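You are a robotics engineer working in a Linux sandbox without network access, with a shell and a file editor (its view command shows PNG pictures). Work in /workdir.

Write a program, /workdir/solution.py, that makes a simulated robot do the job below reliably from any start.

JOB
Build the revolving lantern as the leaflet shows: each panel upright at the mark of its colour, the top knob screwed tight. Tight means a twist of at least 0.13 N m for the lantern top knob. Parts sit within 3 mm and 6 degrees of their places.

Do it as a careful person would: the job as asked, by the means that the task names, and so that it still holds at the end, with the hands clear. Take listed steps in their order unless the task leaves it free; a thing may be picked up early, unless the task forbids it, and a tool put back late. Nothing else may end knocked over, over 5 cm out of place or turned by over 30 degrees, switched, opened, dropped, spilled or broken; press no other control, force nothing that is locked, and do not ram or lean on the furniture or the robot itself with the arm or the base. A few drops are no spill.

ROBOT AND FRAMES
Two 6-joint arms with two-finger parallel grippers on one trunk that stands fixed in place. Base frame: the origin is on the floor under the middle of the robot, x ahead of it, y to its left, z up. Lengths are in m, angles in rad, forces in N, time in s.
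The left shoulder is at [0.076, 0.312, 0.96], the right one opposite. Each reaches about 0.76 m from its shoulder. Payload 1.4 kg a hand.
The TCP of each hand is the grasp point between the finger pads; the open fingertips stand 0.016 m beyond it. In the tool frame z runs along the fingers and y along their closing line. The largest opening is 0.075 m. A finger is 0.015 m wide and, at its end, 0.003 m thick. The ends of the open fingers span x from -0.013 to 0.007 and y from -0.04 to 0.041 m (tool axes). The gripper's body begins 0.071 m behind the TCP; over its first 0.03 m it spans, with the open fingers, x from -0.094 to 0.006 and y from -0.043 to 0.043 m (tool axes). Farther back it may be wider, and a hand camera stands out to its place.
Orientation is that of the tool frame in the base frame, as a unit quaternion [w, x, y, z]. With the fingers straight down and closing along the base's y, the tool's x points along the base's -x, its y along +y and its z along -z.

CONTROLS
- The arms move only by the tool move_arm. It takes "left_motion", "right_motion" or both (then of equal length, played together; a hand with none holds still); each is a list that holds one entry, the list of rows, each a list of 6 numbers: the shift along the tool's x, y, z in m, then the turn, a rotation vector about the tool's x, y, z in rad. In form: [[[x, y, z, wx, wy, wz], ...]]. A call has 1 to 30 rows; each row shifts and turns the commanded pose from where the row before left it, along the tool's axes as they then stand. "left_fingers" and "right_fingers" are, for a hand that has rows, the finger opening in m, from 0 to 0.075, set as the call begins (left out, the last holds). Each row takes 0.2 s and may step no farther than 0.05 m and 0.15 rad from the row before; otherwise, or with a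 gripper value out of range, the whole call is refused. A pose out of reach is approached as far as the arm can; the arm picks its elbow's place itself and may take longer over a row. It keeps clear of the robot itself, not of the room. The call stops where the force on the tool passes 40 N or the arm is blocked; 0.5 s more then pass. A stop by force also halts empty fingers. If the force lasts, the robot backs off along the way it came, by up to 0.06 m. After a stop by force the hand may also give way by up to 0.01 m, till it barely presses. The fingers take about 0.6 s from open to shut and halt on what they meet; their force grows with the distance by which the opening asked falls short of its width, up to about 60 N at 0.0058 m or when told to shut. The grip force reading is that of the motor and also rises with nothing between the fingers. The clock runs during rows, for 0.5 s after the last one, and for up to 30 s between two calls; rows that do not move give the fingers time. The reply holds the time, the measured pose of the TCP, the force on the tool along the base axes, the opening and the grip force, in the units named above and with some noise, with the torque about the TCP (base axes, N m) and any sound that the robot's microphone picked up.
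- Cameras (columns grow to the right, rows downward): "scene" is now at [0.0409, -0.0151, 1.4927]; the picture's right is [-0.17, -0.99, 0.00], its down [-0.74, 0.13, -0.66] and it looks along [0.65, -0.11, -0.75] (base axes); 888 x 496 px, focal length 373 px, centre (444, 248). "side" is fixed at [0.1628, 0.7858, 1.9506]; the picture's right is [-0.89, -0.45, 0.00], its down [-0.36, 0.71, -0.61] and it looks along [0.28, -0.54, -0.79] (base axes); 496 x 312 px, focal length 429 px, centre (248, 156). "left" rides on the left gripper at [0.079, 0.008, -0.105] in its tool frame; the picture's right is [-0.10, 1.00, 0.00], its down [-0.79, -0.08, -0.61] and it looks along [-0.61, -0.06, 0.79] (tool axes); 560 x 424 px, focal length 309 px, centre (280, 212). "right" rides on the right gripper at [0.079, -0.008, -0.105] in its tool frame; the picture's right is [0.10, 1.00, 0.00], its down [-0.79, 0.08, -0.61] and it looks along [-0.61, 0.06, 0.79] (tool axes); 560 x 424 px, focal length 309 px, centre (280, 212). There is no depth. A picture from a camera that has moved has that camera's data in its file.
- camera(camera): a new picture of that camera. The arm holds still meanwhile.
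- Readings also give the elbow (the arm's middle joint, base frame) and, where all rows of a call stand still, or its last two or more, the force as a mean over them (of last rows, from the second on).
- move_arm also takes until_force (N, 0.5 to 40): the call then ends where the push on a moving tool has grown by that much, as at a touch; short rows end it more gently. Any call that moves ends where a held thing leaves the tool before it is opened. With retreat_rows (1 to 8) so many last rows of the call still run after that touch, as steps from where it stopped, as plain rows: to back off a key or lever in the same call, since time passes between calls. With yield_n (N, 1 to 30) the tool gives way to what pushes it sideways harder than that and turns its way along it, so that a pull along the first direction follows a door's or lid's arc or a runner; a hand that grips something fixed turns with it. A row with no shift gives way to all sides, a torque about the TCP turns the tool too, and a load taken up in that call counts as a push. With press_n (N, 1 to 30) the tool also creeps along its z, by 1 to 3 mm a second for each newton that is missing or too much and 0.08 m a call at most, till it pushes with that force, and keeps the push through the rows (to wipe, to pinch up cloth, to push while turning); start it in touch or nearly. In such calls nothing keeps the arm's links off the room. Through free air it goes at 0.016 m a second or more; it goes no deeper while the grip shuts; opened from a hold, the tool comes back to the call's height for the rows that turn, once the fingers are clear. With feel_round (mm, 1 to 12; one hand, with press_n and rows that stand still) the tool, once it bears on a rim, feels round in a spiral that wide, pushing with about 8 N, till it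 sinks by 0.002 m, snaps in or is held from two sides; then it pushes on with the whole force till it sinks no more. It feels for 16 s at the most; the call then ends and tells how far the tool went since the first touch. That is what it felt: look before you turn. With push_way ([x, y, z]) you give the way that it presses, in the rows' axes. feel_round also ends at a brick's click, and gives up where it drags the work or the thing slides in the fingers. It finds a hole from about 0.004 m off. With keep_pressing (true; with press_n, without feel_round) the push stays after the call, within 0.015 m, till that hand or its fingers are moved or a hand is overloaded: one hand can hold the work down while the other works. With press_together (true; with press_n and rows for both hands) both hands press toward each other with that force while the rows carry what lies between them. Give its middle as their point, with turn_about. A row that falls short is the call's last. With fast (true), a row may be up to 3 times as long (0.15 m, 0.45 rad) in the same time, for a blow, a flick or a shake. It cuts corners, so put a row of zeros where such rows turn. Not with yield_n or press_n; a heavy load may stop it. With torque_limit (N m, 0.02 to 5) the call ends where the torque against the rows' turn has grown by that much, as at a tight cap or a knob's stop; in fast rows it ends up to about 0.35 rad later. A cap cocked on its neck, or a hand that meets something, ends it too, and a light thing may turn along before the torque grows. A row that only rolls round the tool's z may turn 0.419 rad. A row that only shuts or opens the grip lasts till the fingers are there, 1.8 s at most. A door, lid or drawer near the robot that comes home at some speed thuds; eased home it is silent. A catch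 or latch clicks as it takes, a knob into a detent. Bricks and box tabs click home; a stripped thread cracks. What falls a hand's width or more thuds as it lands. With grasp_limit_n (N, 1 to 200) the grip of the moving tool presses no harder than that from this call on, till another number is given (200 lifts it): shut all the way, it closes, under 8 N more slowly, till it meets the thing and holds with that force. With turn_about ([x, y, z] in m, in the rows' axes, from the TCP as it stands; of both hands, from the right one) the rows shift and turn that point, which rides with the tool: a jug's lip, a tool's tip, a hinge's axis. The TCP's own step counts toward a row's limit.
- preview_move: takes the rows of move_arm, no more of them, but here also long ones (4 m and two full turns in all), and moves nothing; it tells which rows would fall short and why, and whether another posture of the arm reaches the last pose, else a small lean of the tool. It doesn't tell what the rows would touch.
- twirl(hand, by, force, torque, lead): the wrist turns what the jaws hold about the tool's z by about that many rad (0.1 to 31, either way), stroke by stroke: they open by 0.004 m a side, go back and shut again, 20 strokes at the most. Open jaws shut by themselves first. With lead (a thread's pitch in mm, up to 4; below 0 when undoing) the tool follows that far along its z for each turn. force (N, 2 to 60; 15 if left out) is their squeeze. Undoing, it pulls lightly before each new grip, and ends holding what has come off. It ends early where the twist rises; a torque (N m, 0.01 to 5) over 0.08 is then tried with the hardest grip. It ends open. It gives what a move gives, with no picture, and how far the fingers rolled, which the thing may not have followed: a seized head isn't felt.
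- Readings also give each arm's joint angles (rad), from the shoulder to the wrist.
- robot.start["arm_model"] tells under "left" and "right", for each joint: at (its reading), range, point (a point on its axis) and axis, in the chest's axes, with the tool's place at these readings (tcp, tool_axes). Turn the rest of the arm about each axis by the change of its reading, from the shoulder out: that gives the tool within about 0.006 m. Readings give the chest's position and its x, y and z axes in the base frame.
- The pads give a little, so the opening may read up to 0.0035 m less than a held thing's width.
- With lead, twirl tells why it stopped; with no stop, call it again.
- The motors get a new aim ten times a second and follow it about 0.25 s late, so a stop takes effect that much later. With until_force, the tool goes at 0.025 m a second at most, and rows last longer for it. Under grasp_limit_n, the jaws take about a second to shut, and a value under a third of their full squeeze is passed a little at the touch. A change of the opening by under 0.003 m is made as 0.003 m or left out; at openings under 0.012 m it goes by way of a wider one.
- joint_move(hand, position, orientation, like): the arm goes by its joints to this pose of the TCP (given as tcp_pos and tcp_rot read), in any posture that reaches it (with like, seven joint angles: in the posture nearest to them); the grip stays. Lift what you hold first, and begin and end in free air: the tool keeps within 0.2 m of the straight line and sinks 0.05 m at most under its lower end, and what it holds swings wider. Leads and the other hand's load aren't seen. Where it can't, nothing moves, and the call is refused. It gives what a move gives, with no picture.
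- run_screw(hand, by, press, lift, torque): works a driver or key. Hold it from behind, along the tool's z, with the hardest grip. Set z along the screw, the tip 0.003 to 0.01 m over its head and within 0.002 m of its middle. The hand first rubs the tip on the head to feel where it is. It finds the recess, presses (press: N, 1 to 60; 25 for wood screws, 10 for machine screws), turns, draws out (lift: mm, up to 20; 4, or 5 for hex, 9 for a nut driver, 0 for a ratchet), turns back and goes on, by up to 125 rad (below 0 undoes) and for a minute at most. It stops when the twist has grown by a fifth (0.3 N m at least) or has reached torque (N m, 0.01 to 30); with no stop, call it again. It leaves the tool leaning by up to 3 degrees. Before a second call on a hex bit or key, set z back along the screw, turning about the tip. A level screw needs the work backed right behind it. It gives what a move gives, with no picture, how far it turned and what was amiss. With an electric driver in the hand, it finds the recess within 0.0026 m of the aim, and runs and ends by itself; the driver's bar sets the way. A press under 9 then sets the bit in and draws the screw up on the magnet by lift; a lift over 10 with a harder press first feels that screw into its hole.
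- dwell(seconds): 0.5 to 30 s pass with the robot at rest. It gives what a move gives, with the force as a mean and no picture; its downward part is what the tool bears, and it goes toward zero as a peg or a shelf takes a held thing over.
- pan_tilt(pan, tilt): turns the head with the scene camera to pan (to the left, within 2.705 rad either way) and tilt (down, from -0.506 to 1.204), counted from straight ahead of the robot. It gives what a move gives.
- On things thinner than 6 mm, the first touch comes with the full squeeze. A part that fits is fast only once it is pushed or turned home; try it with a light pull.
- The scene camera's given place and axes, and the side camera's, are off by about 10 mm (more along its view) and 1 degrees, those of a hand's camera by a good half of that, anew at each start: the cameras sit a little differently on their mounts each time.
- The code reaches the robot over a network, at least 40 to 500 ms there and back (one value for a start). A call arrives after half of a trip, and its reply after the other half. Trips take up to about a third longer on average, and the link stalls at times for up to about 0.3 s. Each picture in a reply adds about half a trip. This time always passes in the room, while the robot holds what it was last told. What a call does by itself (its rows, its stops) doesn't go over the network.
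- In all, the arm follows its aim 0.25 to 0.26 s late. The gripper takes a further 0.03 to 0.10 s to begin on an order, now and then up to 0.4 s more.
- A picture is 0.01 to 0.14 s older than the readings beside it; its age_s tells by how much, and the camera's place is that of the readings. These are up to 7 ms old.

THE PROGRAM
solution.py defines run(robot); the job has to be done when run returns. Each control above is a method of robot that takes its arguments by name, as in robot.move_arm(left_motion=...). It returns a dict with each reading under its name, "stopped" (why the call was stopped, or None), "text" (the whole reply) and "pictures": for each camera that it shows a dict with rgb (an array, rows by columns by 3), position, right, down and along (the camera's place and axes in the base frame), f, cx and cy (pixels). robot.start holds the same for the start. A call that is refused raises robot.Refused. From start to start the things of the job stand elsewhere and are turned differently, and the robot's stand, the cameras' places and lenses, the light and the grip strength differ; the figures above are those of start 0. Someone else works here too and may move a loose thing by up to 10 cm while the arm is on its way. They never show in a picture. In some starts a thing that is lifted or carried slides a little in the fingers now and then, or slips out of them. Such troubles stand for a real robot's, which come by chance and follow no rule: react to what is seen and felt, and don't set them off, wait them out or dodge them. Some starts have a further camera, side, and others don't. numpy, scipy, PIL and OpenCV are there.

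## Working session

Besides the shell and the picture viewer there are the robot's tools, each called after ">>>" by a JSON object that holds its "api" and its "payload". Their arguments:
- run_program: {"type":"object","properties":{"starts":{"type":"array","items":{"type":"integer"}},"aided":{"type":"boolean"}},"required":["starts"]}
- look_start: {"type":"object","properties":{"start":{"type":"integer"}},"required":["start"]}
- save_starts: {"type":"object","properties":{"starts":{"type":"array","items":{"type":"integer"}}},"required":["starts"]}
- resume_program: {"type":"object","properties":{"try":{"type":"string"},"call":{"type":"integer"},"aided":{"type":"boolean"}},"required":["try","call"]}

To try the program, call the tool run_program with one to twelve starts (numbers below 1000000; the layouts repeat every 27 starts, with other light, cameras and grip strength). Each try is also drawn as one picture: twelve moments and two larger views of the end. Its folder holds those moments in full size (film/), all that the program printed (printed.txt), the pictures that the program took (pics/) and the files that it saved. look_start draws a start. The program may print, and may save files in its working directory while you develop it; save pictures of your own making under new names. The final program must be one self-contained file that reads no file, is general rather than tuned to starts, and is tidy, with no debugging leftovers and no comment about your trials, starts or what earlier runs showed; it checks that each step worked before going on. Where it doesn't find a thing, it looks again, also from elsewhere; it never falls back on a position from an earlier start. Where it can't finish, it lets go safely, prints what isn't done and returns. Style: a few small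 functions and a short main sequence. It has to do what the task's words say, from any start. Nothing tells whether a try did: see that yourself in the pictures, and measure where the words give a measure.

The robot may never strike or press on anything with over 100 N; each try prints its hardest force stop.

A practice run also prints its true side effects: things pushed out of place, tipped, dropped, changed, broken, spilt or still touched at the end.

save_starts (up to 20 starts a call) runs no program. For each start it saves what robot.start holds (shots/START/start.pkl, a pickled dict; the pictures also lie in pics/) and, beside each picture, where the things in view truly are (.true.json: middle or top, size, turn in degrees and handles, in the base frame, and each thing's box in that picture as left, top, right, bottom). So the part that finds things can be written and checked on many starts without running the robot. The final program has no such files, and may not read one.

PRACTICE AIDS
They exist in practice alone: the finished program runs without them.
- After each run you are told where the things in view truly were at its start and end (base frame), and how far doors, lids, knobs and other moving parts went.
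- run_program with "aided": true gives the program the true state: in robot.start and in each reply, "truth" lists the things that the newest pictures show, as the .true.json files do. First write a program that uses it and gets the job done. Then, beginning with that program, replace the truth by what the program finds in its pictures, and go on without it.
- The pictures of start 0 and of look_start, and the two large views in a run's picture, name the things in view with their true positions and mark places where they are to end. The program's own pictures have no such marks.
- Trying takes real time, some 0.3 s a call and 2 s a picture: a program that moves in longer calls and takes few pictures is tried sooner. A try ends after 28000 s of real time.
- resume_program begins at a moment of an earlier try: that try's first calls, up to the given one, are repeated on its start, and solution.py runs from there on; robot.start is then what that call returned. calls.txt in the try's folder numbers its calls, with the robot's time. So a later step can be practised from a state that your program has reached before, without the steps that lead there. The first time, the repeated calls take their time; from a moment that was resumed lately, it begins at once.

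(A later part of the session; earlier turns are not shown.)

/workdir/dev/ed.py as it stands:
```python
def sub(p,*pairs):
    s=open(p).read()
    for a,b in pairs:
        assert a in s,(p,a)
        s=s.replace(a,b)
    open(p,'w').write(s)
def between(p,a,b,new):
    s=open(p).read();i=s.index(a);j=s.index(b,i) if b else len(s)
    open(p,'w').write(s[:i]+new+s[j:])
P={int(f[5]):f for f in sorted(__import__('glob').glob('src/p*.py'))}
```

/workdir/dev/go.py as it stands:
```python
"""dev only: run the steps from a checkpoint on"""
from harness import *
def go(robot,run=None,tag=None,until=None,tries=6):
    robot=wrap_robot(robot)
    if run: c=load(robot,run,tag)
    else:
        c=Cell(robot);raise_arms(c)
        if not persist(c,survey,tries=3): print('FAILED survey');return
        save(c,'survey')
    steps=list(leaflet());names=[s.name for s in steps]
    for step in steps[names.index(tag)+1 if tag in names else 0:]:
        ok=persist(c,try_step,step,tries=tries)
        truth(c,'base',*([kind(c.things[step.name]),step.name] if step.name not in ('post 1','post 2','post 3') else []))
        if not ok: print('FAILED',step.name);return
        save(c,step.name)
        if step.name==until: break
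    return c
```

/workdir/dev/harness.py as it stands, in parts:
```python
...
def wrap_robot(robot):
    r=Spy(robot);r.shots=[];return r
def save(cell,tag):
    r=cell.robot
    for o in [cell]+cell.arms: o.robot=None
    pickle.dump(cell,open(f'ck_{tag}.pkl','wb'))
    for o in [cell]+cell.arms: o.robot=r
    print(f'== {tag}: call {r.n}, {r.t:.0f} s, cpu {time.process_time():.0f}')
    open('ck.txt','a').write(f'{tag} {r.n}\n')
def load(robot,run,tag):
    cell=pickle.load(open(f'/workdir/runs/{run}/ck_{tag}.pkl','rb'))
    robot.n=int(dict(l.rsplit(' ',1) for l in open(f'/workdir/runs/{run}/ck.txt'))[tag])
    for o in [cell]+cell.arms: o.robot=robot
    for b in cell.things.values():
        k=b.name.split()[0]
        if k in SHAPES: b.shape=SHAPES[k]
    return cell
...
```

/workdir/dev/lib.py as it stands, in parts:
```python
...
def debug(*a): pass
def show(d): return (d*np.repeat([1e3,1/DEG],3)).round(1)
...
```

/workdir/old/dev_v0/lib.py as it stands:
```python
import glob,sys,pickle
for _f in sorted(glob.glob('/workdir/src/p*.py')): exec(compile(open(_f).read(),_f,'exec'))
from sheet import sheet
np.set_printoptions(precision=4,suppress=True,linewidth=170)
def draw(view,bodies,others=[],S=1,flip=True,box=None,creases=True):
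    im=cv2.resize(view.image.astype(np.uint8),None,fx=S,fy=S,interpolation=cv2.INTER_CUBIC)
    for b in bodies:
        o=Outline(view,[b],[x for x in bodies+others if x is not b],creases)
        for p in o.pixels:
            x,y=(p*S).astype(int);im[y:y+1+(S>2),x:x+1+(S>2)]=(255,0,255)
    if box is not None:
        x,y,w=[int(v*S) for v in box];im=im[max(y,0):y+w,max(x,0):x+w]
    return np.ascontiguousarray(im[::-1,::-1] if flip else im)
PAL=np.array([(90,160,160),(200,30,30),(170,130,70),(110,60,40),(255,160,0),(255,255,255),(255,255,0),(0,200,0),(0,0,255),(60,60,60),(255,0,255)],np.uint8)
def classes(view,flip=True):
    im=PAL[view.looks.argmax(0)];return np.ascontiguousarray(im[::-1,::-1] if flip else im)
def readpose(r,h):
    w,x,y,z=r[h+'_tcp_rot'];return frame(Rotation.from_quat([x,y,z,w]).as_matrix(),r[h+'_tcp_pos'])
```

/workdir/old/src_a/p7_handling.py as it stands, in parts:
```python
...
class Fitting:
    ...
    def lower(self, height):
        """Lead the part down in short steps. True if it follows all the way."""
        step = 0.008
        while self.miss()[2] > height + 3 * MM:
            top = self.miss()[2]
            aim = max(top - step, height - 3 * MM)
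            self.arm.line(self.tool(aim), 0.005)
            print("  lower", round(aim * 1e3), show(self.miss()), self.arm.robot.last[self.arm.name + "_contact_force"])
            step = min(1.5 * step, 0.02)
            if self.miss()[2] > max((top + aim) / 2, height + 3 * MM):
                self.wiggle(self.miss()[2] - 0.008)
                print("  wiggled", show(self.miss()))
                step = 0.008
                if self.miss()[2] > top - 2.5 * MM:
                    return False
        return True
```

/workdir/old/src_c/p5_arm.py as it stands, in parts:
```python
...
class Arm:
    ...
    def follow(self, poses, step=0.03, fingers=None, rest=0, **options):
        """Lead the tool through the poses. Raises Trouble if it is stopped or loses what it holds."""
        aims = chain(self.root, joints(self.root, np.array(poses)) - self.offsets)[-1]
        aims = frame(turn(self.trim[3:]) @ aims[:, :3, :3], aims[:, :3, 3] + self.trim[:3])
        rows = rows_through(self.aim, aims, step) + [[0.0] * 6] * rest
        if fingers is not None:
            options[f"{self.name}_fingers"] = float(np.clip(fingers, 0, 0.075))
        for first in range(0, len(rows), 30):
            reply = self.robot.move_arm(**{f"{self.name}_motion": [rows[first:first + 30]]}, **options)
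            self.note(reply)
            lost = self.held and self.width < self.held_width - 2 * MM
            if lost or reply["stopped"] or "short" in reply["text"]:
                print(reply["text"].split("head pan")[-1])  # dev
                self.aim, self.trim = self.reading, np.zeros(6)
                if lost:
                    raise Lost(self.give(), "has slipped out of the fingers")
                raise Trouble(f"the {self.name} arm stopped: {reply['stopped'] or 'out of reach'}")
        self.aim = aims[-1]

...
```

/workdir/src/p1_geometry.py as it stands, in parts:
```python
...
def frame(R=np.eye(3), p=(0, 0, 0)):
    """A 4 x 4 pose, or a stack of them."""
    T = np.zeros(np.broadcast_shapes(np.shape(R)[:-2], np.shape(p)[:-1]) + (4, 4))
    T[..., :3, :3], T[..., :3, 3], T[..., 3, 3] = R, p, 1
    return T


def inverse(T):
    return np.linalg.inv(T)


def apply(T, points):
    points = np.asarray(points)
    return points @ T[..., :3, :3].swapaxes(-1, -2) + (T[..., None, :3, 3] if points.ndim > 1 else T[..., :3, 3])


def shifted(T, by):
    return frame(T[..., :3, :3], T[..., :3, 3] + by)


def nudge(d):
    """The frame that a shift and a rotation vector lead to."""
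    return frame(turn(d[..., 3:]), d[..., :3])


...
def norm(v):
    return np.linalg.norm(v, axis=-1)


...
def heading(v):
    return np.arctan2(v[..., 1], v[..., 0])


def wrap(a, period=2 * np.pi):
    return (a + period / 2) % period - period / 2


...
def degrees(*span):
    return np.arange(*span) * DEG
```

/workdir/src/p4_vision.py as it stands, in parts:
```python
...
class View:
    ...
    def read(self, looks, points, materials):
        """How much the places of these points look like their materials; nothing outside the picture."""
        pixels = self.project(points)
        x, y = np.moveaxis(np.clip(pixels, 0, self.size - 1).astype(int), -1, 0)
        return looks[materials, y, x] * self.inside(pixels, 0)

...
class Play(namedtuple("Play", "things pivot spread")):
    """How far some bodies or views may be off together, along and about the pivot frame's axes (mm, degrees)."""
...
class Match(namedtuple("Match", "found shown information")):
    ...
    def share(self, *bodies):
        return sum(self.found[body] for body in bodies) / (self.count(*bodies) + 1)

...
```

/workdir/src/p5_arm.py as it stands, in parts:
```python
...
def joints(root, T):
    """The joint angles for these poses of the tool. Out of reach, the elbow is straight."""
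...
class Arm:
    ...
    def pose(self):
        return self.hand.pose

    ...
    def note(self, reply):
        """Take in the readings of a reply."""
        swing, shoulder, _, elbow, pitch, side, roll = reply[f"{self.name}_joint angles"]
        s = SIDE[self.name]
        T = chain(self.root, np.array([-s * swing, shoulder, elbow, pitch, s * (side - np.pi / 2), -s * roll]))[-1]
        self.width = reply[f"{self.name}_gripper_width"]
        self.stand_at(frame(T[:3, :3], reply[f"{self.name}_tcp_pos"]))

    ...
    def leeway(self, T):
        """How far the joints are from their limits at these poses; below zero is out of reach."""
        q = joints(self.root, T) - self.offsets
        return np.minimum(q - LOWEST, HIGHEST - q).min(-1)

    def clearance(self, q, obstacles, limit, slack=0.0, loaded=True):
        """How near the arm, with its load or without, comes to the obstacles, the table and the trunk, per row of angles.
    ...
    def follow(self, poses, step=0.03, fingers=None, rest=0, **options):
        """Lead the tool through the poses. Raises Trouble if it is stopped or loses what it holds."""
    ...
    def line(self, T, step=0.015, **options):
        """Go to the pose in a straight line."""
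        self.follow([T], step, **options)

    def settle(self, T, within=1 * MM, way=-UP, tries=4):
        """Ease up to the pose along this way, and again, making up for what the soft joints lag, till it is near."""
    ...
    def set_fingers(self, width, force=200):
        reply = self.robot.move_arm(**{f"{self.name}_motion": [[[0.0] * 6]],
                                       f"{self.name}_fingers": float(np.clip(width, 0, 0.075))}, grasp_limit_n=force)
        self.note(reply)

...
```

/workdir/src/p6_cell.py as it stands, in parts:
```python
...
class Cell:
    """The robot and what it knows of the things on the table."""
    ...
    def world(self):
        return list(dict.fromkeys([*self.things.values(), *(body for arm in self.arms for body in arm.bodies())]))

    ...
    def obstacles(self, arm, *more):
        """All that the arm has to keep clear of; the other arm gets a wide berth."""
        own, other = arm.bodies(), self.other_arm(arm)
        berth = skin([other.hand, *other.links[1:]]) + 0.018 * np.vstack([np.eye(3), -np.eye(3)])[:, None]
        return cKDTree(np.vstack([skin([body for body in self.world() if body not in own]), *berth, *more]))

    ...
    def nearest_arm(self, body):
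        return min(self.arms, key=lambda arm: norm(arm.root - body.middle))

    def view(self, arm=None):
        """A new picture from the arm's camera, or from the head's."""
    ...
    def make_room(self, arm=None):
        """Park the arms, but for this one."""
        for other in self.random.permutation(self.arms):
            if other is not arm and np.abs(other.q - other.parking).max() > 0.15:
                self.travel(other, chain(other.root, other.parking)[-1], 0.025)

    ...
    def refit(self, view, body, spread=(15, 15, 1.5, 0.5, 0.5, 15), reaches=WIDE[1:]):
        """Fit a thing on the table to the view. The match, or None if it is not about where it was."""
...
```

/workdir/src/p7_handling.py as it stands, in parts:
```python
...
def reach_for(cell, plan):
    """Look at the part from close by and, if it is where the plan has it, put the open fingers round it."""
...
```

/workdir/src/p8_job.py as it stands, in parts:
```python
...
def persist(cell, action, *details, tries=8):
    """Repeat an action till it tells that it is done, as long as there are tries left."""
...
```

```bash
cd /workdir; ls runs/028 runs/028/*35*; tail -60 runs/028/*35*/printed.txt | cut -c1-420; cat dev/spy.py dev/tile.py
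```

```text
"""records pictures, model state and calls of a run for later study"""
import pickle,time,numpy as np
class Spy:
    def __init__(s,robot): s.r=robot;s.start=robot.start;s.Refused=robot.Refused;s.n=0;s.truth=None;s.t=0
    def __getattr__(s,name):
        f=getattr(s.r,name)
        def g(**k):
            r=f(**k);s.n+=1;s.last=r
            if r.get('truth'): s.truth=r['truth']
            s.t=r.get('time_s',s.t)
            return r
        return g
"""python3 tile.py RUN START|- n,n,n [x,y,w]: the program's views with the model drawn in"""
from lib import *
def tile(ims,cols=3,w=600,out='/tmp/a.jpg'):
    ims=[cv2.imread(f) if isinstance(f,str) else f for f in ims]
    ims=[cv2.resize(i,(w,int(i.shape[0]*w/i.shape[1])),interpolation=cv2.INTER_AREA) for i in ims]
    h=max(i.shape[0] for i in ims);ims=[np.pad(i,((0,h-i.shape[0]),(0,0),(0,0))) for i in ims]
    while len(ims)%cols: ims.append(ims[0]*0)
    cv2.imwrite(out,np.vstack([np.hstack(ims[i:i+cols]) for i in range(0,len(ims),cols)]),[1,90])
def rundir(run,s='-'): return glob.glob(f'/workdir/runs/{int(run):03d}_start'+(s if s!='-' else '*'))[0]
def scene(d,n):
    from mock import cell_for
    k=pickle.load(open(f'{d}/v/{int(n):03d}.pkl','rb'));rgb=cv2.imdecode(k['jpg'],1)
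    v=View(dict(rgb=rgb,f=k['f'],cx=rgb.shape[1]/2,cy=rgb.shape[0]/2),k['pose'],k['tint'])
    c=cell_for(0);c.things={n:Body(n,SHAPES[n.split()[0]],T) for n,T,p in k['bodies'] if n.split()[0] in SHAPES}
    for a,(q,w,m) in zip(c.arms,k['arms']): a.width=w;a.mount=m;a.stand_at(chain(a.root,q)[-1])
    for n,T,p in k['bodies']:
        if p in c.things: c.things[n].attach(c.things[p])
    return k,v,c
if __name__=='__main__':
    d=rundir(*sys.argv[1:3]);ims=[]
    for n in sys.argv[3].split(','):
        k,v,c=scene(d,n);S=2;box=None
        if len(sys.argv)>4:
            name,w=sys.argv[4].split(',')[:2];w=int(w);S=max(2,round(600/w));z=float((sys.argv[4].split(',')+[0])[2])
            p=v.project(apply(c.things[name].pose,np.array([0,0,z*MM])));box=(*np.clip(p-w/2,0,v.size-w),w)
        im=draw(v,list(c.things.values()),[b for a in c.arms for b in a.bodies()],S=S,flip=v.size[0]<600,box=box)[...,::-1].copy()
        cv2.putText(im,k['label'],(5,25),0,0.8,(0,255,255),2);ims.append(im)
    cols=min(len(ims),3) if len(ims)!=4 else 2
    tile(ims,cols,min({1:1120,2:800,3:600}[cols],ims[0].shape[1]))ls: cannot access 'runs/028': No such file or directory
ls: cannot access 'runs/028/*35*': No such file or directory
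tail: cannot open 'runs/028/*35*/printed.txt' for reading: No such file or directory
```

```bash
cd /workdir; python3 -c "
import json
d=json.load(open('shots/8/pics/000_scene.true.json'))
print(d.keys())
for t in d['things']:
    if 'knob' in t['name'] or 'base' in t['name']: print(t)
for k in d:
    if k!='things': print(k,d[k])
"; tail -12 runs/028/*35*/calls.txt | cut -c1-400
```

```text
dict_keys(['time_s', 'things'])
{'name': 'lantern base', 'centre': [0.468, 0.061, 0.83], 'size': [0.152, 0.152, 0.18], 'yaw': 98.0, 'tilt': 0, 'foot_top_z': [0.74, 0.92], 'box': [469, 238, 535, 309]}
{'name': 'lantern top knob', 'centre': [0.462, -0.151, 0.753], 'size': [0.026, 0.026, 0.033], 'yaw': -94.0, 'tilt': 89, 'foot_top_z': [0.74, 0.766], 'box': [576, 302, 591, 313]}
time_s 0.0tail: cannot open 'runs/028/*35*/calls.txt' for reading: No such file or directory
```

```bash
cd /workdir; ls runs | tail -12; d=runs/028_start35; ls $d; tail -50 $d/printed.txt | cut -c1-420; tail -12 $d/calls.txt | cut -c1-300
```

```text
020_start27
021_start27
022_start27
023_start27
024_start30
025_start30
026_start30
027_start31
028_start33
028_start35
028_start36
028_start44
calls.txt
ck.txt
ck_blue.pkl
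ck_drum.pkl
ck_green.pkl
ck_knob.pkl
ck_light.pkl
ck_post 1.pkl
ck_post 2.pkl
ck_post 3.pkl
ck_post 4.pkl
ck_red.pkl
ck_roof.pkl
ck_round.pkl
ck_survey.pkl
ck_twirled.pkl
ck_yellow.pkl
film
film.png
pics
printed.txt
solution.py
v
views.txt
twirl 1405.7 [-10.7   0.2 171.9] roll 2.053 F [0.9, 0.0, 1.0] T [-0.03, -0.01, 0.02] w 0.0749 0.0 | fingers rolled: 0.052; strokes: 3
  TRUE base [0.343, -0.044, 0.83] 89.0 0 [  0. 180.]
  TRUE knob [0. 0.] -102.0 0 [174. 207.]
twirl 1410.3 [-20.5   0.1 170.8] roll 2.053 F [-4.1, -2.4, -1.4] T [0.0, 0.0, 0.06] w 0.0 9.3 | fingers rolled: 0.0; strokes: 0; stopped: the grip shut on nothing
  TRUE base [0.343, -0.044, 0.83] 89.0 0 [  0. 180.]
  TRUE knob [0. 0.] -86.0 0 [174. 207.]
== twirled: call 710, 1410 s, cpu 196
open 1412.0 [-18.7   1.4 171.8] roll 2.051 F [-0.7, -0.4, -0.2] T [0.0, 0.03, 0.04] w 0.0402 0.1 | , tilt: [-0.002, 1.0]
shut 1413.8 [-19.8   1.  171.6] roll 2.053 F [-0.5, -0.9, -0.5] T [-0.03, 0.04, 0.02] w 0.0 44.4 | , tilt: [-0.002, 1.0]
more 1415.0 [-20.3   0.  171.4] roll 2.056 F [1.0, 1.1, 1.0] T [-0.04, 0.05, 0.03] w 0.0 44.2 | , tilt: [-0.002, 1.0]
more 1416.2 [-20.8  -0.6 171.3] roll 2.054 F [0.0, 0.3, 0.6] T [-0.05, 0.06, -0.04] w 0.0 44.5 | , tilt: [-0.002, 1.0]
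more 1417.5 [-21.7  -1.6 171.6] roll 2.054 F [-0.4, 0.0, 0.6] T [-0.02, 0.01, 0.0] w 0.0 44.1 | , tilt: [-0.002, 1.0]
more 1418.7 [-22.6  -2.6 171.7] roll 2.054 F [-1.5, -0.3, -0.3] T [-0.05, -0.02, -0.05] w 0.0 44.5 | , tilt: [-0.002, 1.0]
more 1419.9 [-22.5  -3.3 171.6] roll 2.056 F [1.5, 0.6, 0.5] T [-0.06, 0.0, 0.0] w 0.0 44.4 | , tilt: [-0.002, 1.0]
more 1421.1 [-23.6  -4.3 171.4] roll 2.056 F [0.6, 1.0, 0.0] T [-0.04, 0.01, -0.03] w 0.0 44.2 | , tilt: [-0.002, 1.0]
more 1422.3 [-24.3  -5.2 170.9] roll 2.056 F [1.9, 1.0, 0.4] T [-0.04, 0.01, -0.01] w 0.0 44.3 | , tilt: [-0.002, 1.0]
  TRUE base [0.343, -0.044, 0.83] 89.0 0 [  0. 180.]
  TRUE knob [0. 0.] -86.0 0 [174. 207.]
more 1423.8 [-24.7  -5.7 170.9] roll 2.056 F [1.4, 0.7, 0.5] T [-0.01, 0.0, -0.01] w 0.0 44.5 | , tilt: [-0.002, 1.0]
more 1425.0 [-25.9  -6.3 171. ] roll 2.056 F [1.2, 2.0, 0.7] T [-0.02, 0.01, -0.04] w 0.0 44.6 | , tilt: [-0.002, 1.0]
more 1426.2 [-26.6  -6.6 171.2] roll 2.058 F [0.0, 0.4, -0.1] T [0.01, 0.0, 0.0] w 0.0 44.0 | , tilt: [-0.002, 1.0]
more 1427.4 [-28.2  -7.7 171.1] roll 2.056 F [-1.7, -0.4, -0.7] T [0.05, 0.0, 0.0] w 0.0 43.9 | , tilt: [-0.002, 1.0]
more 1428.6 [-29.8  -8.9 171.3] roll 2.058 F [5.2, 4.4, 0.8] T [0.06, -0.06, -0.02] w 0.0 44.2 | , tilt: [-0.002, 1.0]
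more 1429.8 [-29.9  -9.3 171.1] roll 2.056 F [0.9, 1.4, 0.4] T [0.01, -0.02, 0.0] w 0.0 44.6 | , tilt: [-0.002, 1.0]
more 1431.0 [-30.9 -10.1 171.1] roll 2.058 F [0.3, 1.4, 0.4] T [0.03, -0.02, 0.02] w 0.0 44.6 | , tilt: [-0.002, 1.0]
  TRUE base [0.343, -0.044, 0.83] 89.0 0 [  0. 180.]
  TRUE knob [0. 0.] -86.0 0 [174. 207.]
more 1432.5 [-31.9 -10.9 171. ] roll 2.058 F [0.4, 1.5, 0.5] T [-0.03, -0.01, 0.0] w 0.0 44.4 | , tilt: [-0.002, 1.0]
more 1433.7 [-33.7 -12.2 171.4] roll 2.058 F [0.7, 1.1, -0.3] T [0.01, -0.01, -0.02] w 0.0 44.3 | , tilt: [-0.002, 1.0]
more 1434.9 [-34.5 -13.  171.6] roll 2.054 F [0.1, 0.5, 0.7] T [0.01, 0.01, -0.02] w 0.0 44.3 | , tilt: [-0.002, 1.0]
more 1436.1 [-35.2 -13.2 171.4] roll 2.053 F [1.2, -0.6, -0.1] T [-0.04, 0.0, -0.02] w 0.0 44.7 | , tilt: [-0.002, 1.0]
more 1437.3 [-36.1 -13.9 171.2] roll 2.054 F [0.3, 0.8, 0.1] T [-0.03, -0.02, -0.01] w 0.0 44.6 | , tilt: [-0.002, 1.0]
more 1438.5 [-37.7 -14.5 171.1] roll 2.053 F [0.9, 0.7, -0.4] T [-0.03, -0.02, -0.03] w 0.0 44.1 | , tilt: [-0.002, 1.0]
more 1439.7 [-38.8 -14.5 171.5] roll 2.056 F [-1.0, 0.3, -0.7] T [-0.04, 0.02, 0.01] w 0.0 44.8 | , tilt: [-0.002, 1.0]
  TRUE base [0.343, -0.044, 0.83] 89.0 0 [  0. 180.]
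  TRUE knob [0. 0.] -86.0 0 [174. 207.]
more 1441.2 [-40.6 -16.  171.2] roll 2.056 F [1.9, 1.1, 0.3] T [0.03, -0.01, -0.03] w 0.0 45.0 | , tilt: [-0.002, 1.0]
more pressed 1442.0 [-40.7 -16.6 170.9] roll 2.054 F [2.3, 1.2, 1.1] T [-0.07, -0.04, -0.03] w 0.0 44.7 | , tilt: [-0.002, 1.0]
more pressed 1442.8 [-40.7 -17.  171.1] roll 2.054 F [1.2, 1.4, 2.2] T [-0.07, -0.03, 0.01] w 0.0 44.7 | , tilt: [-0.002, 1.0]
more pressed 1443.6 [-40.8 -17.  170.9] roll 2.054 F [1.3, 0.9, 5.2] T [-0.1, -0.02, -0.03] w 0.0 44.0 | , tilt: [-0.002, 1.0]
more pressed 1444.4 [-40.9 -17.8 170.7] roll 2.053 F [1.6, 1.9, 5.4] T [-0.08, -0.02, -0.02] w 0.0 44.6 | , tilt: [-0.002, 1.0]
more pressed 1445.2 [-41.  -18.1 170.6] roll 2.049 F [1.1, 1.5, 6.5] T [-0.12, -0.02, -0.02] w 0.0 44.0 | , tilt: [-0.002, 1.0]
more pressed 1446.0 [-41.3 -18.2 170.6] roll 2.049 F [0.3, 1.6, 6.7] T [-0.11, -0.03, -0.02] w 0.0 44.4 | , tilt: [-0.002, 1.0]
more pressed 1446.9 [-41.9 -18.3 170.4] roll 2.046 F [0.4, 0.6, 7.0] T [-0.18, -0.03, -0.06] w 0.0 44.5 | , tilt: [-0.002, 1.0]
more pressed 1447.7 [-42.1 -18.6 170.3] roll 2.047 F [0.5, 0.7, 7.4] T [-0.11, -0.03, -0.01] w 0.0 44.4 | , tilt: [-0.002, 1.0]
  TRUE base [0.343, -0.044, 0.83] 89.0 0 [  0. 180.]
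  TRUE knob [0. 0.] -86.0 0 [174. 207.]
open 1449.5 [-41.6  -9.2 172.5] roll 2.042 F [-2.7, -0.1, 8.6] T [0.05, 0.01, 0.01] w 0.0398 0.0 | , tilt: [-0.002, 1.0]
  TRUE base [0.343, -0.044, 0.83] 89.0 0 [  0. 180.]
  TRUE knob [0. 0.] -86.0 0 [174. 207.]
738 1442.0 s move_arm
739 1442.8 s move_arm
740 1443.6 s move_arm
741 1444.4 s move_arm
742 1445.2 s move_arm
743 1446.0 s move_arm
744 1446.9 s move_arm
745 1447.7 s move_arm
746 1447.8 s camera
747 1449.5 s move_arm
748 1450.6 s move_arm
749 1450.7 s camera
```

```bash
cd /workdir; d=runs/028_start35; grep -n "== " $d/printed.txt; sed -n '/== roof/,/twirl 1405/p' $d/printed.txt | cut -c1-300 | tail -40; python3 - <<'E'
import pickle,sys
sys.path.insert(0,'/workdir/dev')
import glob
f=sorted(glob.glob('/workdir/runs/028_start35/v/*.pkl'))[-1]
k=pickle.load(open(f,'rb'))
for t in k['truth']: print(t)
E
```

```text
11:== survey: call 51, 140 s, cpu 28
27:== light: call 113, 269 s, cpu 38
64:== drum: call 265, 486 s, cpu 53
73:== post 1: call 295, 534 s, cpu 58
82:== post 2: call 330, 599 s, cpu 67
91:== post 3: call 365, 656 s, cpu 73
105:== post 4: call 401, 716 s, cpu 84
118:== green: call 448, 796 s, cpu 95
132:== yellow: call 504, 898 s, cpu 118
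145:== blue: call 552, 980 s, cpu 131
158:== red: call 603, 1061 s, cpu 142
174:== roof: call 652, 1150 s, cpu 161
187:== knob: call 693, 1242 s, cpu 195
189:== round: call 699, 1264 s, cpu 195
206:== twirled: call 710, 1410 s, cpu 196
== roof: call 652, 1150 s, cpu 161
 [base 0.94/287 6] [stand 0.96/62 4] [rack 0.90/68 3] [knob 0.89/13 8]
 reach knob right tilt 20 change [ 3.5  0.6 -1.7 -0.7 -0.1 -2.4] 0.63
  sight 0.93 0.75 slid [ 3.7 -0.2 -5.1 -0.3 -1.5 -0.1] base [ 4.5  2.6 -4.9] miss [-5.3 -7.3 28.5  2.4  0.  -0.8] []
  sight 0.88 0.66 slid [ 0.6  0.  -0.3  0.2 -1.7  0.3] base [ 1.  -0.2 -0.2] miss [ 1.8  0.8 10.9  2.3 -0.6 -0.2] []
  sight 0.88 0.63 slid [ 0.1 -0.  -0.   1.2  0.2 -0.1] base [ 0.5 -1.9  0.4] miss [ 2.2  1.1 13.8 -0.2 -1.2  0.7] []
  sight 0.89 0.63 slid [-0.4  0.1  0.3 -0.2  1.   0.4] base [-0.1  0.8 -0.6] miss [-1.  -0.7 15.2 -1.1  0.7  0.2] []
  sight 0.89 0.59 slid [ 0.3  0.  -0.1  0.7 -1.1  0.3] base [-0.2  0.3 -0.1] miss [ 0.4 -0.5 12.7  1.  -0.6  0.3] []
  poke 6 [-0.1 -0.2  9. ] 3.5 [ 0.4  0.9  1.6  0.   0.  -0. ]
  down [ 0.4  0.9  1.6  0.   0.  -0. ]
  sight 0.88 0.77 slid [-2.2 -1.7  0.6 -0.4  0.7 -0.6] base [-1.   0.2  0.6] miss [ 0.5  0.2 -0.5 -0.4 -0.7  0.6] []
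  TRUE base [0.343, -0.042, 0.83] 86.0 0 [  0. 180.]
  TRUE knob [0. 0.] -98.0 0 [174. 207.]
== knob: call 693, 1242 s, cpu 195
 reach knob right tilt 0 change [-2.  -1.8  0.9  0.3  0.2 -0.1] 0.94
== round: call 699, 1264 s, cpu 195
  TRUE base [0.343, -0.042, 0.83] 86.0 0 [  0. 180.]
  TRUE knob [0. 0.] -98.0 0 [174. 207.]
twirl 1328.0 [ -4.2  -0.5 173.6] roll 2.054 F [1.6, 1.6, 0.6] T [-0.04, -0.04, 0.02] w 0.0749 0.0 | fingers rolled: 0.052; strokes: 3
  TRUE base [0.343, -0.042, 0.83] 86.0 0 [  0. 180.]
  TRUE knob [0. 0.] -98.0 0 [174. 207.]
shut 1329.5 [ -4.6   0.1 174. ] roll 2.053 F [1.2, 0.0, 1.2] T [-0.07, -0.16, 0.01] w 0.023 57.9 | , tilt: [-0.002, 1.0]
back 1332.1 [ -4.3  -3.2 174.7] roll 1.285 F [-1.2, -0.7, 0.0] T [-0.03, -0.33, -0.23] w 0.023 58.1 | , tilt: [-0.002, 1.0]
pressed 1334.3 [ -7.   -0.3 173.2] roll 2.033 F [2.1, 0.9, 6.8] T [-0.25, -0.12, 0.12] w 0.023 57.9 | , tilt: [-0.002, 1.0]
  TRUE base [0.343, -0.044, 0.83] 89.0 0 [  0. 180.]
  TRUE knob [0. 0.] -101.0 0 [174. 207.]
twirl 1405.7 [-10.7   0.2 171.9] roll 2.053 F [0.9, 0.0, 1.0] T [-0.03, -0.01, 0.02] w 0.0749 0.0 | fingers rolled: 0.052; strokes: 3
{'name': 'lantern base', 'centre': [0.343, -0.044, 0.83], 'size': [0.152, 0.152, 0.18], 'yaw': 89.0, 'tilt': 0, 'foot_top_z': [0.74, 0.92]}
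{'name': 'battery tea light', 'centre': [0.368, -0.045, 0.773], 'size': [0.03, 0.03, 0.031], 'yaw': -104.0, 'tilt': 0, 'foot_top_z': [0.758, 0.789]}
{'name': 'paper fish drum', 'centre': [0.344, -0.044, 0.836], 'size': [0.08, 0.08, 0.068], 'yaw': -40.0, 'tilt': 0, 'foot_top_z': [0.802, 0.87]}
{'name': 'grooved post', 'centre': [0.4, 0.011, 0.824], 'size': [0.018, 0.018, 0.148], 'yaw': -92.0, 'tilt': 0, 'foot_top_z': [0.75, 0.898]}
{'name': 'grooved post', 'centre': [0.398, -0.101, 0.824], 'size': [0.018, 0.018, 0.148], 'yaw': 179.0, 'tilt': 0, 'foot_top_z': [0.75, 0.898]}
{'name': 'grooved post', 'centre': [0.286, -0.099, 0.824], 'size': [0.018, 0.018, 0.148], 'yaw': 89.0, 'tilt': 0, 'foot_top_z': [0.75, 0.898]}
{'name': 'grooved post', 'centre': [0.288, 0.014, 0.824], 'size': [0.018, 0.018, 0.148], 'yaw': -90.0, 'tilt': 0, 'foot_top_z': [0.75, 0.898]}
{'name': 'carp panel', 'centre': [0.399, -0.045, 0.823], 'size': [0.101, 0.004, 0.119], 'yaw': -91.0, 'tilt': 0, 'foot_top_z': [0.764, 0.883]}
{'name': 'moon panel', 'centre': [0.345, 0.012, 0.823], 'size': [0.101, 0.004, 0.119], 'yaw': 179.0, 'tilt': 0, 'foot_top_z': [0.764, 0.883]}
{'name': 'lotus panel', 'centre': [0.287, -0.043, 0.823], 'size': [0.101, 0.004, 0.119], 'yaw': -91.0, 'tilt': 0, 'foot_top_z': [0.764, 0.883]}
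{'name': 'boat panel', 'centre': [0.342, -0.1, 0.823], 'size': [0.101, 0.004, 0.119], 'yaw': 179.0, 'tilt': 0, 'foot_top_z': [0.764, 0.883]}
{'name': 'lantern roof', 'centre': [0.343, -0.044, 0.896], 'size': [0.146, 0.146, 0.024], 'yaw': 89.0, 'tilt': 0, 'foot_top_z': [0.884, 0.908]}
{'name': 'lantern top knob', 'centre': [0.343, -0.044, 0.93], 'size': [0.026, 0.026, 0.033], 'yaw': 3.0, 'tilt': 0, 'foot_top_z': [0.914, 0.947]}
{'name': 'slotted block', 'centre': [0.442, -0.261, 0.753], 'size': [0.13, 0.2, 0.026], 'yaw': -91.0, 'tilt': 0, 'foot_top_z': [0.74, 0.766]}
{'name': 'post block', 'centre': [0.423, 0.444, 0.752], 'size': [0.2, 0.08, 0.024], 'yaw': -92.0, 'tilt': 0, 'foot_top_z': [0.74, 0.764]}
```

```bash
cd /workdir; cp solution.py old/sol_028.py
python3 - <<'E'
import sys;sys.path.insert(0,'dev')
from ed import *
sub('dev/go.py',("def go(robot,run=None,tag=None,until=None,tries=6):","def go(robot,run=None,tag=None,until=None,tries=6,only=None):"),
 ("        ok=persist(","        if only and step.name not in only: continue\n        ok=persist("))
E
cat > solution.py <<'E'
import sys;sys.path.insert(0,'/workdir/dev')
from go import *
VAR={12:(True,15,4,True),13:(True,30,8,True),32:(False,15,4,False),34:(False,10,3,True)}
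def arc_round(cell, arm):
    poses = frame(rz(degrees(0, 360, 7.5)) @ ry(np.pi), apply(cell.things["base"].pose, 0.189 * UP))
    poses = poses[arm.leeway(poses) > 0.08]
    poses = poses[np.argsort(joints(arm.root, poses)[:, 5])]
    return max(np.split(poses, np.flatnonzero(norm(gap(poses[:-1], poses[1:])) > 9 * DEG) + 1), key=len)
def run(robot):
    s=int(os.getcwd().split('start')[-1]);bare,F,dip,strip=VAR[s]
    c=go(robot,tries=5,only=['knob'] if bare else None)
    if not c: return
    experiment(c,F,dip*MM,strip)
def experiment(c,F,dip,strip):
    robot=c.robot
    base,knob=c.things['base'],c.things['knob'];arm=c.nearest_arm(base);n=arm.name
    def get(c):
        reach_for(c,Plan(arm,knob,GRIPS['knob'],inverse(knob.pose)@arc_round(c,arm)[0],None,0,0))
    if not persist(c,get,tries=3): return
    save(c,'round')
    def tell(tag):
        r=robot.move;f=np.array(r[n+'_contact_force']);t=np.array(r[n+'_ft_torque'])
        troll=(t+np.cross(arm.pose[:3,0]*.044,f))[2]
        print(tag,round(r['time_s']),show(gap(base.pose,arm.pose))[:3],'roll %.3f lag %.3f'%(arm.q[5],gap(arm.reading,arm.aim)[5]),'F',f,'T',t,'Troll %.2f'%troll,'w',r[n+'_gripper_width'],r[n+'_finger_force'],'|',r['text'].split('head pan')[-1].split(']',1)[-1].replace('\n','; '))
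    def look(keep=True):
        v=c.view(arm);ok=c.refit(v,base,(6,6,1.5,.5,.5,15))
        m=fit([v],[Play([knob],knob.pose,(.2,.2,4,.2,.2,.01))],c.world(),(8,4,2,2))
        z=knob.local[2,3];knob.local=frame(knob.local[:3,:3],(0,0,np.clip(z,.168,.174)))
        if keep: debug(c,v,'stroke')
        T={NAMES.get(t['name']):t for t in robot.truth}
        k,b=T.get('knob'),T.get('base')
        print('   seen',bool(ok),'%.2f knob %.2f z %.1f'%(c.share,m.share(knob),z*1e3),base.pose[:2,3],'%.1f'%(heading(base.pose[:3,0])/DEG),'TRUE',b and (b['centre'],b['yaw'],b['tilt']),k and (k['yaw'],round(k['foot_top_z'][0]*1e3-740,1),round(k['centre'][2]*1e3-740,1),round(k['foot_top_z'][1]*1e3-740,1)))
        return (k['foot_top_z'][0]-.74 if k else z),(b['yaw'] if b else heading(base.pose[:3,0])/DEG)
    def go_(poses,step=.035,**o):
        try: arm.follow(poses,step,**o);return True
        except Trouble as t: print('   ',t);return False
    def begin(force):
        arc=arc_round(c,arm)
        k=norm(gap(arm.pose,arc)[:,3:]).argmin()
        go_(arc[:k+1][::-1],fingers=.047)
        z,yaw=look();arc=arc_round(c,arm)
        arm.settle(arc[0],1.5*MM,tries=2);arm.set_fingers(0,force);tell('shut')
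        return arc,yaw
    seated=0;t0=robot.t
    for stroke in range(16):
        arc,yaw0=begin(F)
        d=dip if stroke<3 or z<.1735 else 2*dip
        for seg in np.array_split(shifted(arc,-d*UP),6 if stroke==0 or z<.1705 else 2):
            ok=go_(seg,torque_limit=.15);tell(' seg');z,yaw=look(False)
            spun=abs(wrap(yaw-yaw0,360))
            if spun>15 or not ok: break
        seated+=z<.1685 and (spun>15 or not ok or seated>0) or z<.166
        arm.set_fingers(.047);tell('open')
        if seated>=2 or robot.t-t0>480 or (spun>15 and z<.17): break
        if z<.1685: seated+=.5
    save(c,'seated')
    if strip:
        for press in 4,14:
            arc,yaw0=begin(200)
            T=shifted(arc[0],-press*MM*UP);go_([T],.003,rest=2);tell('press')
            for i in range(22):
                T=T@frame(rz(.03));go_([T],rest=2);tell(' more')
                if i%3==2:
                    z,yaw=look(False)
                    if abs(wrap(yaw-yaw0,360))>12: break
                if 'crack' in robot.move['text']: break
            go_([shifted(T,press*MM*UP)],.003);arm.set_fingers(.047);tell('open');look()
    arm.line(arm.pose@BACK);look();c.make_room()
E
python3 - <<'E'
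import sys;sys.path.insert(0,'/workdir/dev')
import os;os.chdir('/workdir')
from ed import *
sub('dev/spy.py',("s.last=r\n","s.last=r\n            if name=='move_arm': s.move=r\n"))
E
cat > /tmp/t30.py <<'E'
import sys;sys.path.insert(0,'/workdir/dev')
exec(open('/workdir/solution.py').read())
c=pickle.load(open('/workdir/runs/028_start35/ck_knob.pkl','rb'))
base=c.things['base'];arm=c.nearest_arm(base)
for p in [(0.343,-.044),(.36,-.02),(.38,0),(.36,.1),(.3,0.0),(.42,.1)]:
    base.pose=frame(p=(*p,.74));arm=c.nearest_arm(base)
    a=arc_round(c,arm);q=joints(arm.root,a)
    print(p,round(norm(np.array(p)-arm.root[:2]),3),len(a),q[[0,-1],5],gap(a[0],a[1])[3:],arm.leeway(shifted(a[0],.05*UP)), arm.clearance(q,c.obstacles(arm),.05).min())
E
python3 /tmp/t30.py
```

```text
(0.343, -0.044) 0.382 32 [-1.9044  1.9365] [0.     0.     0.1309] 0.13203155861448046 0.0013004630491612922
(0.36, -0.02) 0.41 32 [-1.8962  1.9606] [0.     0.     0.1309] 0.07785281278630718 0.0007246647519088161
(0.38, 0) 0.439 10 [-1.8342 -0.6893] [0.     0.     0.1309] 0.05212197665129792 0.00012771521870388755
(0.36, 0.1) 0.361 32 [-1.9127  1.9149] [ 0.     -0.      0.1309] 0.11517072599670763 0.0005937597892765772
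(0.3, 0.0) 0.384 31 [-1.8324  1.8742] [0.     0.     0.1309] 0.18366125858110371 8.439722445530649e-05
(0.42, 0.1) 0.412 31 [-1.8439  1.878 ] [ 0.     -0.      0.1309] 0.13000562045995157 0.005911274127645566
```

```bash
cd /workdir; cat > dev/fake.py <<'E'
"""dev only: a robot with perfect arms and one old picture, to catch slips of the pen"""
from tile import *
class Fake:
    class Refused(Exception): pass
    def __init__(s,c,k): s.c=c;s.k=k;s.t=0;s.T={a.name:a.aim for a in c.arms};s.w={a.name:a.width for a in c.arms};s.start={}
    def reply(s):
        s.t+=1;r=dict(time_s=s.t,stopped=None,text='head pan, tilt: [0,1]\nx',truth=s.k['truth'])
        for a in s.c.arms:
            q=joints(a.root,s.T[a.name]);g=SIDE[a.name];n=a.name
            r.update({f'{n}_joint angles':[-g*q[0],q[1],0,q[2],q[3],g*q[4]+np.pi/2,-g*q[5]],n+'_tcp_pos':s.T[n][:3,3],n+'_gripper_width':max(s.w[n],.023),n+'_contact_force':[0,0,0],n+'_ft_torque':[0,0,0],n+'_finger_force':0})
        return r
    def move_arm(s,**k):
        for n in SIDE:
            for row in k.get(n+'_motion',[[]])[0]:
                assert norm(np.array(row[:3]))<=.05 and norm(np.array(row[3:]))<=.15
                s.T[n]=s.T[n]@nudge(np.array(row))
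            s.w[n]=k.get(n+'_fingers',s.w[n])
        return s.reply()
    def camera(s,camera):
        rgb=cv2.imdecode(s.k['jpg'],1);P=s.k['pose']
        return dict(s.reply(),pictures={camera:dict(rgb=rgb,f=s.k['f'],cx=rgb.shape[1]/2,cy=rgb.shape[0]/2,position=P[:3,3],right=P[:3,0],down=P[:3,1],along=P[:3,2])})
E
cat > /tmp/t31.py <<'E'
import sys;sys.path.insert(0,'/workdir/dev')
exec(open('/workdir/solution.py').read())
from fake import Fake
os.chdir('/tmp')
d='/workdir/runs/028_start35'
c=pickle.load(open(d+'/ck_knob.pkl','rb'))
k=pickle.load(open(sorted(glob.glob(d+'/v/*.pkl'))[-1],'rb'))
r=wrap_robot(Fake(c,k))
for o in [c]+c.arms: o.robot=r
for a in c.arms: a.random=np.random.default_rng(0)
def refit(s,*a,**k): s.share=1;return True
Cell.refit=refit
experiment(c,15,.004,True)
E
timeout 300 python3 /tmp/t31.py 2>&1 | cut -c1-220 | (head -24; echo ...; tail -12)
```

```text
 reach knob right tilt 0 change [-0.  0.  0.  0.  0.  0.] 1
== round: call 5, 5 s, cpu 5
   seen True 1.00 knob 0.00 z 174.3 [ 0.3444 -0.0305] 87.5 TRUE ([0.343, -0.044, 0.83], 89.0, 0) (3.0, 174.0, 190.0, 207.0)
shut 9 [  0.   0. 189.] roll -1.882 lag 0.000 F [0 0 0] T [0 0 0] Troll 0.00 w 0.023 0 | ; x
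 seg 10 [ -0.   0. 185.] roll -1.229 lag -0.000 F [0 0 0] T [0 0 0] Troll 0.00 w 0.023 0 | ; x
   seen True 1.00 knob 0.00 z 173.3 [ 0.3444 -0.0305] 87.5 TRUE ([0.343, -0.044, 0.83], 89.0, 0) (3.0, 174.0, 190.0, 207.0)
 seg 12 [ -0.   0. 185.] roll -0.496 lag -0.000 F [0 0 0] T [0 0 0] Troll 0.00 w 0.023 0 | ; x
   seen True 1.00 knob 0.00 z 173.2 [ 0.3444 -0.0305] 87.5 TRUE ([0.343, -0.044, 0.83], 89.0, 0) (3.0, 174.0, 190.0, 207.0)
 seg 14 [ -0.   0. 185.] roll 0.094 lag -0.000 F [0 0 0] T [0 0 0] Troll 0.00 w 0.023 0 | ; x
   seen True 1.00 knob 0.00 z 173.2 [ 0.3444 -0.0305] 87.5 TRUE ([0.343, -0.044, 0.83], 89.0, 0) (3.0, 174.0, 190.0, 207.0)
 seg 16 [ -0.   0. 185.] roll 0.688 lag -0.000 F [0 0 0] T [0 0 0] Troll 0.00 w 0.023 0 | ; x
   seen True 1.00 knob 0.00 z 173.4 [ 0.3444 -0.0305] 87.5 TRUE ([0.343, -0.044, 0.83], 89.0, 0) (3.0, 174.0, 190.0, 207.0)
 seg 18 [ -0.   0. 185.] roll 1.305 lag -0.000 F [0 0 0] T [0 0 0] Troll 0.00 w 0.023 0 | ; x
   seen True 1.00 knob 0.00 z 173.3 [ 0.3444 -0.0305] 87.5 TRUE ([0.343, -0.044, 0.83], 89.0, 0) (3.0, 174.0, 190.0, 207.0)
 seg 20 [ -0.   0. 185.] roll 1.964 lag -0.000 F [0 0 0] T [0 0 0] Troll 0.00 w 0.023 0 | ; x
   seen True 1.00 knob 0.00 z 173.4 [ 0.3444 -0.0305] 87.5 TRUE ([0.343, -0.044, 0.83], 89.0, 0) (3.0, 174.0, 190.0, 207.0)
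open 22 [ -0.   0. 185.] roll 1.964 lag -0.000 F [0 0 0] T [0 0 0] Troll 0.00 w 0.047 0 | ; x
   seen True 1.00 knob 0.00 z 172.9 [ 0.3444 -0.0305] 87.5 TRUE ([0.343, -0.044, 0.83], 89.0, 0) (3.0, 174.0, 190.0, 207.0)
shut 27 [  0.   0. 189.] roll -1.882 lag -0.000 F [0 0 0] T [0 0 0] Troll 0.00 w 0.023 0 | ; x
 seg 28 [ -0.   0. 185.] roll -0.024 lag -0.000 F [0 0 0] T [0 0 0] Troll 0.00 w 0.023 0 | ; x
   seen True 1.00 knob 0.00 z 172.8 [ 0.3444 -0.0305] 87.5 TRUE ([0.343, -0.044, 0.83], 89.0, 0) (3.0, 174.0, 190.0, 207.0)
 seg 30 [ -0.   0. 185.] roll 1.964 lag -0.000 F [0 0 0] T [0 0 0] Troll 0.00 w 0.023 0 | ; x
   seen True 1.00 knob 0.00 z 173.3 [ 0.3444 -0.0305] 87.5 TRUE ([0.343, -0.044, 0.83], 89.0, 0) (3.0, 174.0, 190.0, 207.0)
open 32 [ -0.   0. 185.] roll 1.964 lag -0.000 F [0 0 0] T [0 0 0] Troll 0.00 w 0.047 0 | ; x
...
 more 236 [ -0.   0. 175.] roll -1.399 lag -0.000 F [0 0 0] T [0 0 0] Troll 0.00 w 0.023 0 | ; x
 more 237 [ -0.   0. 175.] roll -1.369 lag -0.000 F [0 0 0] T [0 0 0] Troll 0.00 w 0.023 0 | ; x
 more 238 [ -0.   0. 175.] roll -1.340 lag -0.000 F [0 0 0] T [0 0 0] Troll 0.00 w 0.023 0 | ; x
   seen True 1.00 knob 0.00 z 173.5 [ 0.3444 -0.0305] 87.5 TRUE ([0.343, -0.044, 0.83], 89.0, 0) (3.0, 174.0, 190.0, 207.0)
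 more 240 [ -0.   0. 175.] roll -1.311 lag -0.000 F [0 0 0] T [0 0 0] Troll 0.00 w 0.023 0 | ; x
 more 241 [ -0.   0. 175.] roll -1.282 lag -0.000 F [0 0 0] T [0 0 0] Troll 0.00 w 0.023 0 | ; x
 more 242 [ -0.   0. 175.] roll -1.253 lag -0.000 F [0 0 0] T [0 0 0] Troll 0.00 w 0.023 0 | ; x
   seen True 1.00 knob 0.00 z 173.6 [ 0.3444 -0.0305] 87.5 TRUE ([0.343, -0.044, 0.83], 89.0, 0) (3.0, 174.0, 190.0, 207.0)
 more 244 [ -0.   0. 175.] roll -1.224 lag -0.000 F [0 0 0] T [0 0 0] Troll 0.00 w 0.023 0 | ; x
open 246 [  0.   0. 189.] roll -1.224 lag -0.000 F [0 0 0] T [0 0 0] Troll 0.00 w 0.047 0 | ; x
   seen True 1.00 knob 0.00 z 173.9 [ 0.3444 -0.0305] 87.5 TRUE ([0.343, -0.044, 0.83], 89.0, 0) (3.0, 174.0, 190.0, 207.0)
   seen True 1.00 knob 0.01 z 172.9 [ 0.3444 -0.0305] 87.5 TRUE ([0.343, -0.044, 0.83], 89.0, 0) (3.0, 174.0, 190.0, 207.0)
```

```bash
cd /workdir; sed -i 's/^VAR=.*/VAR={35:(True,15,4,True),30:(True,30,8,True),33:(False,15,4,False),44:(False,10,3,True)}/' solution.py
```

```text
(no output)
```

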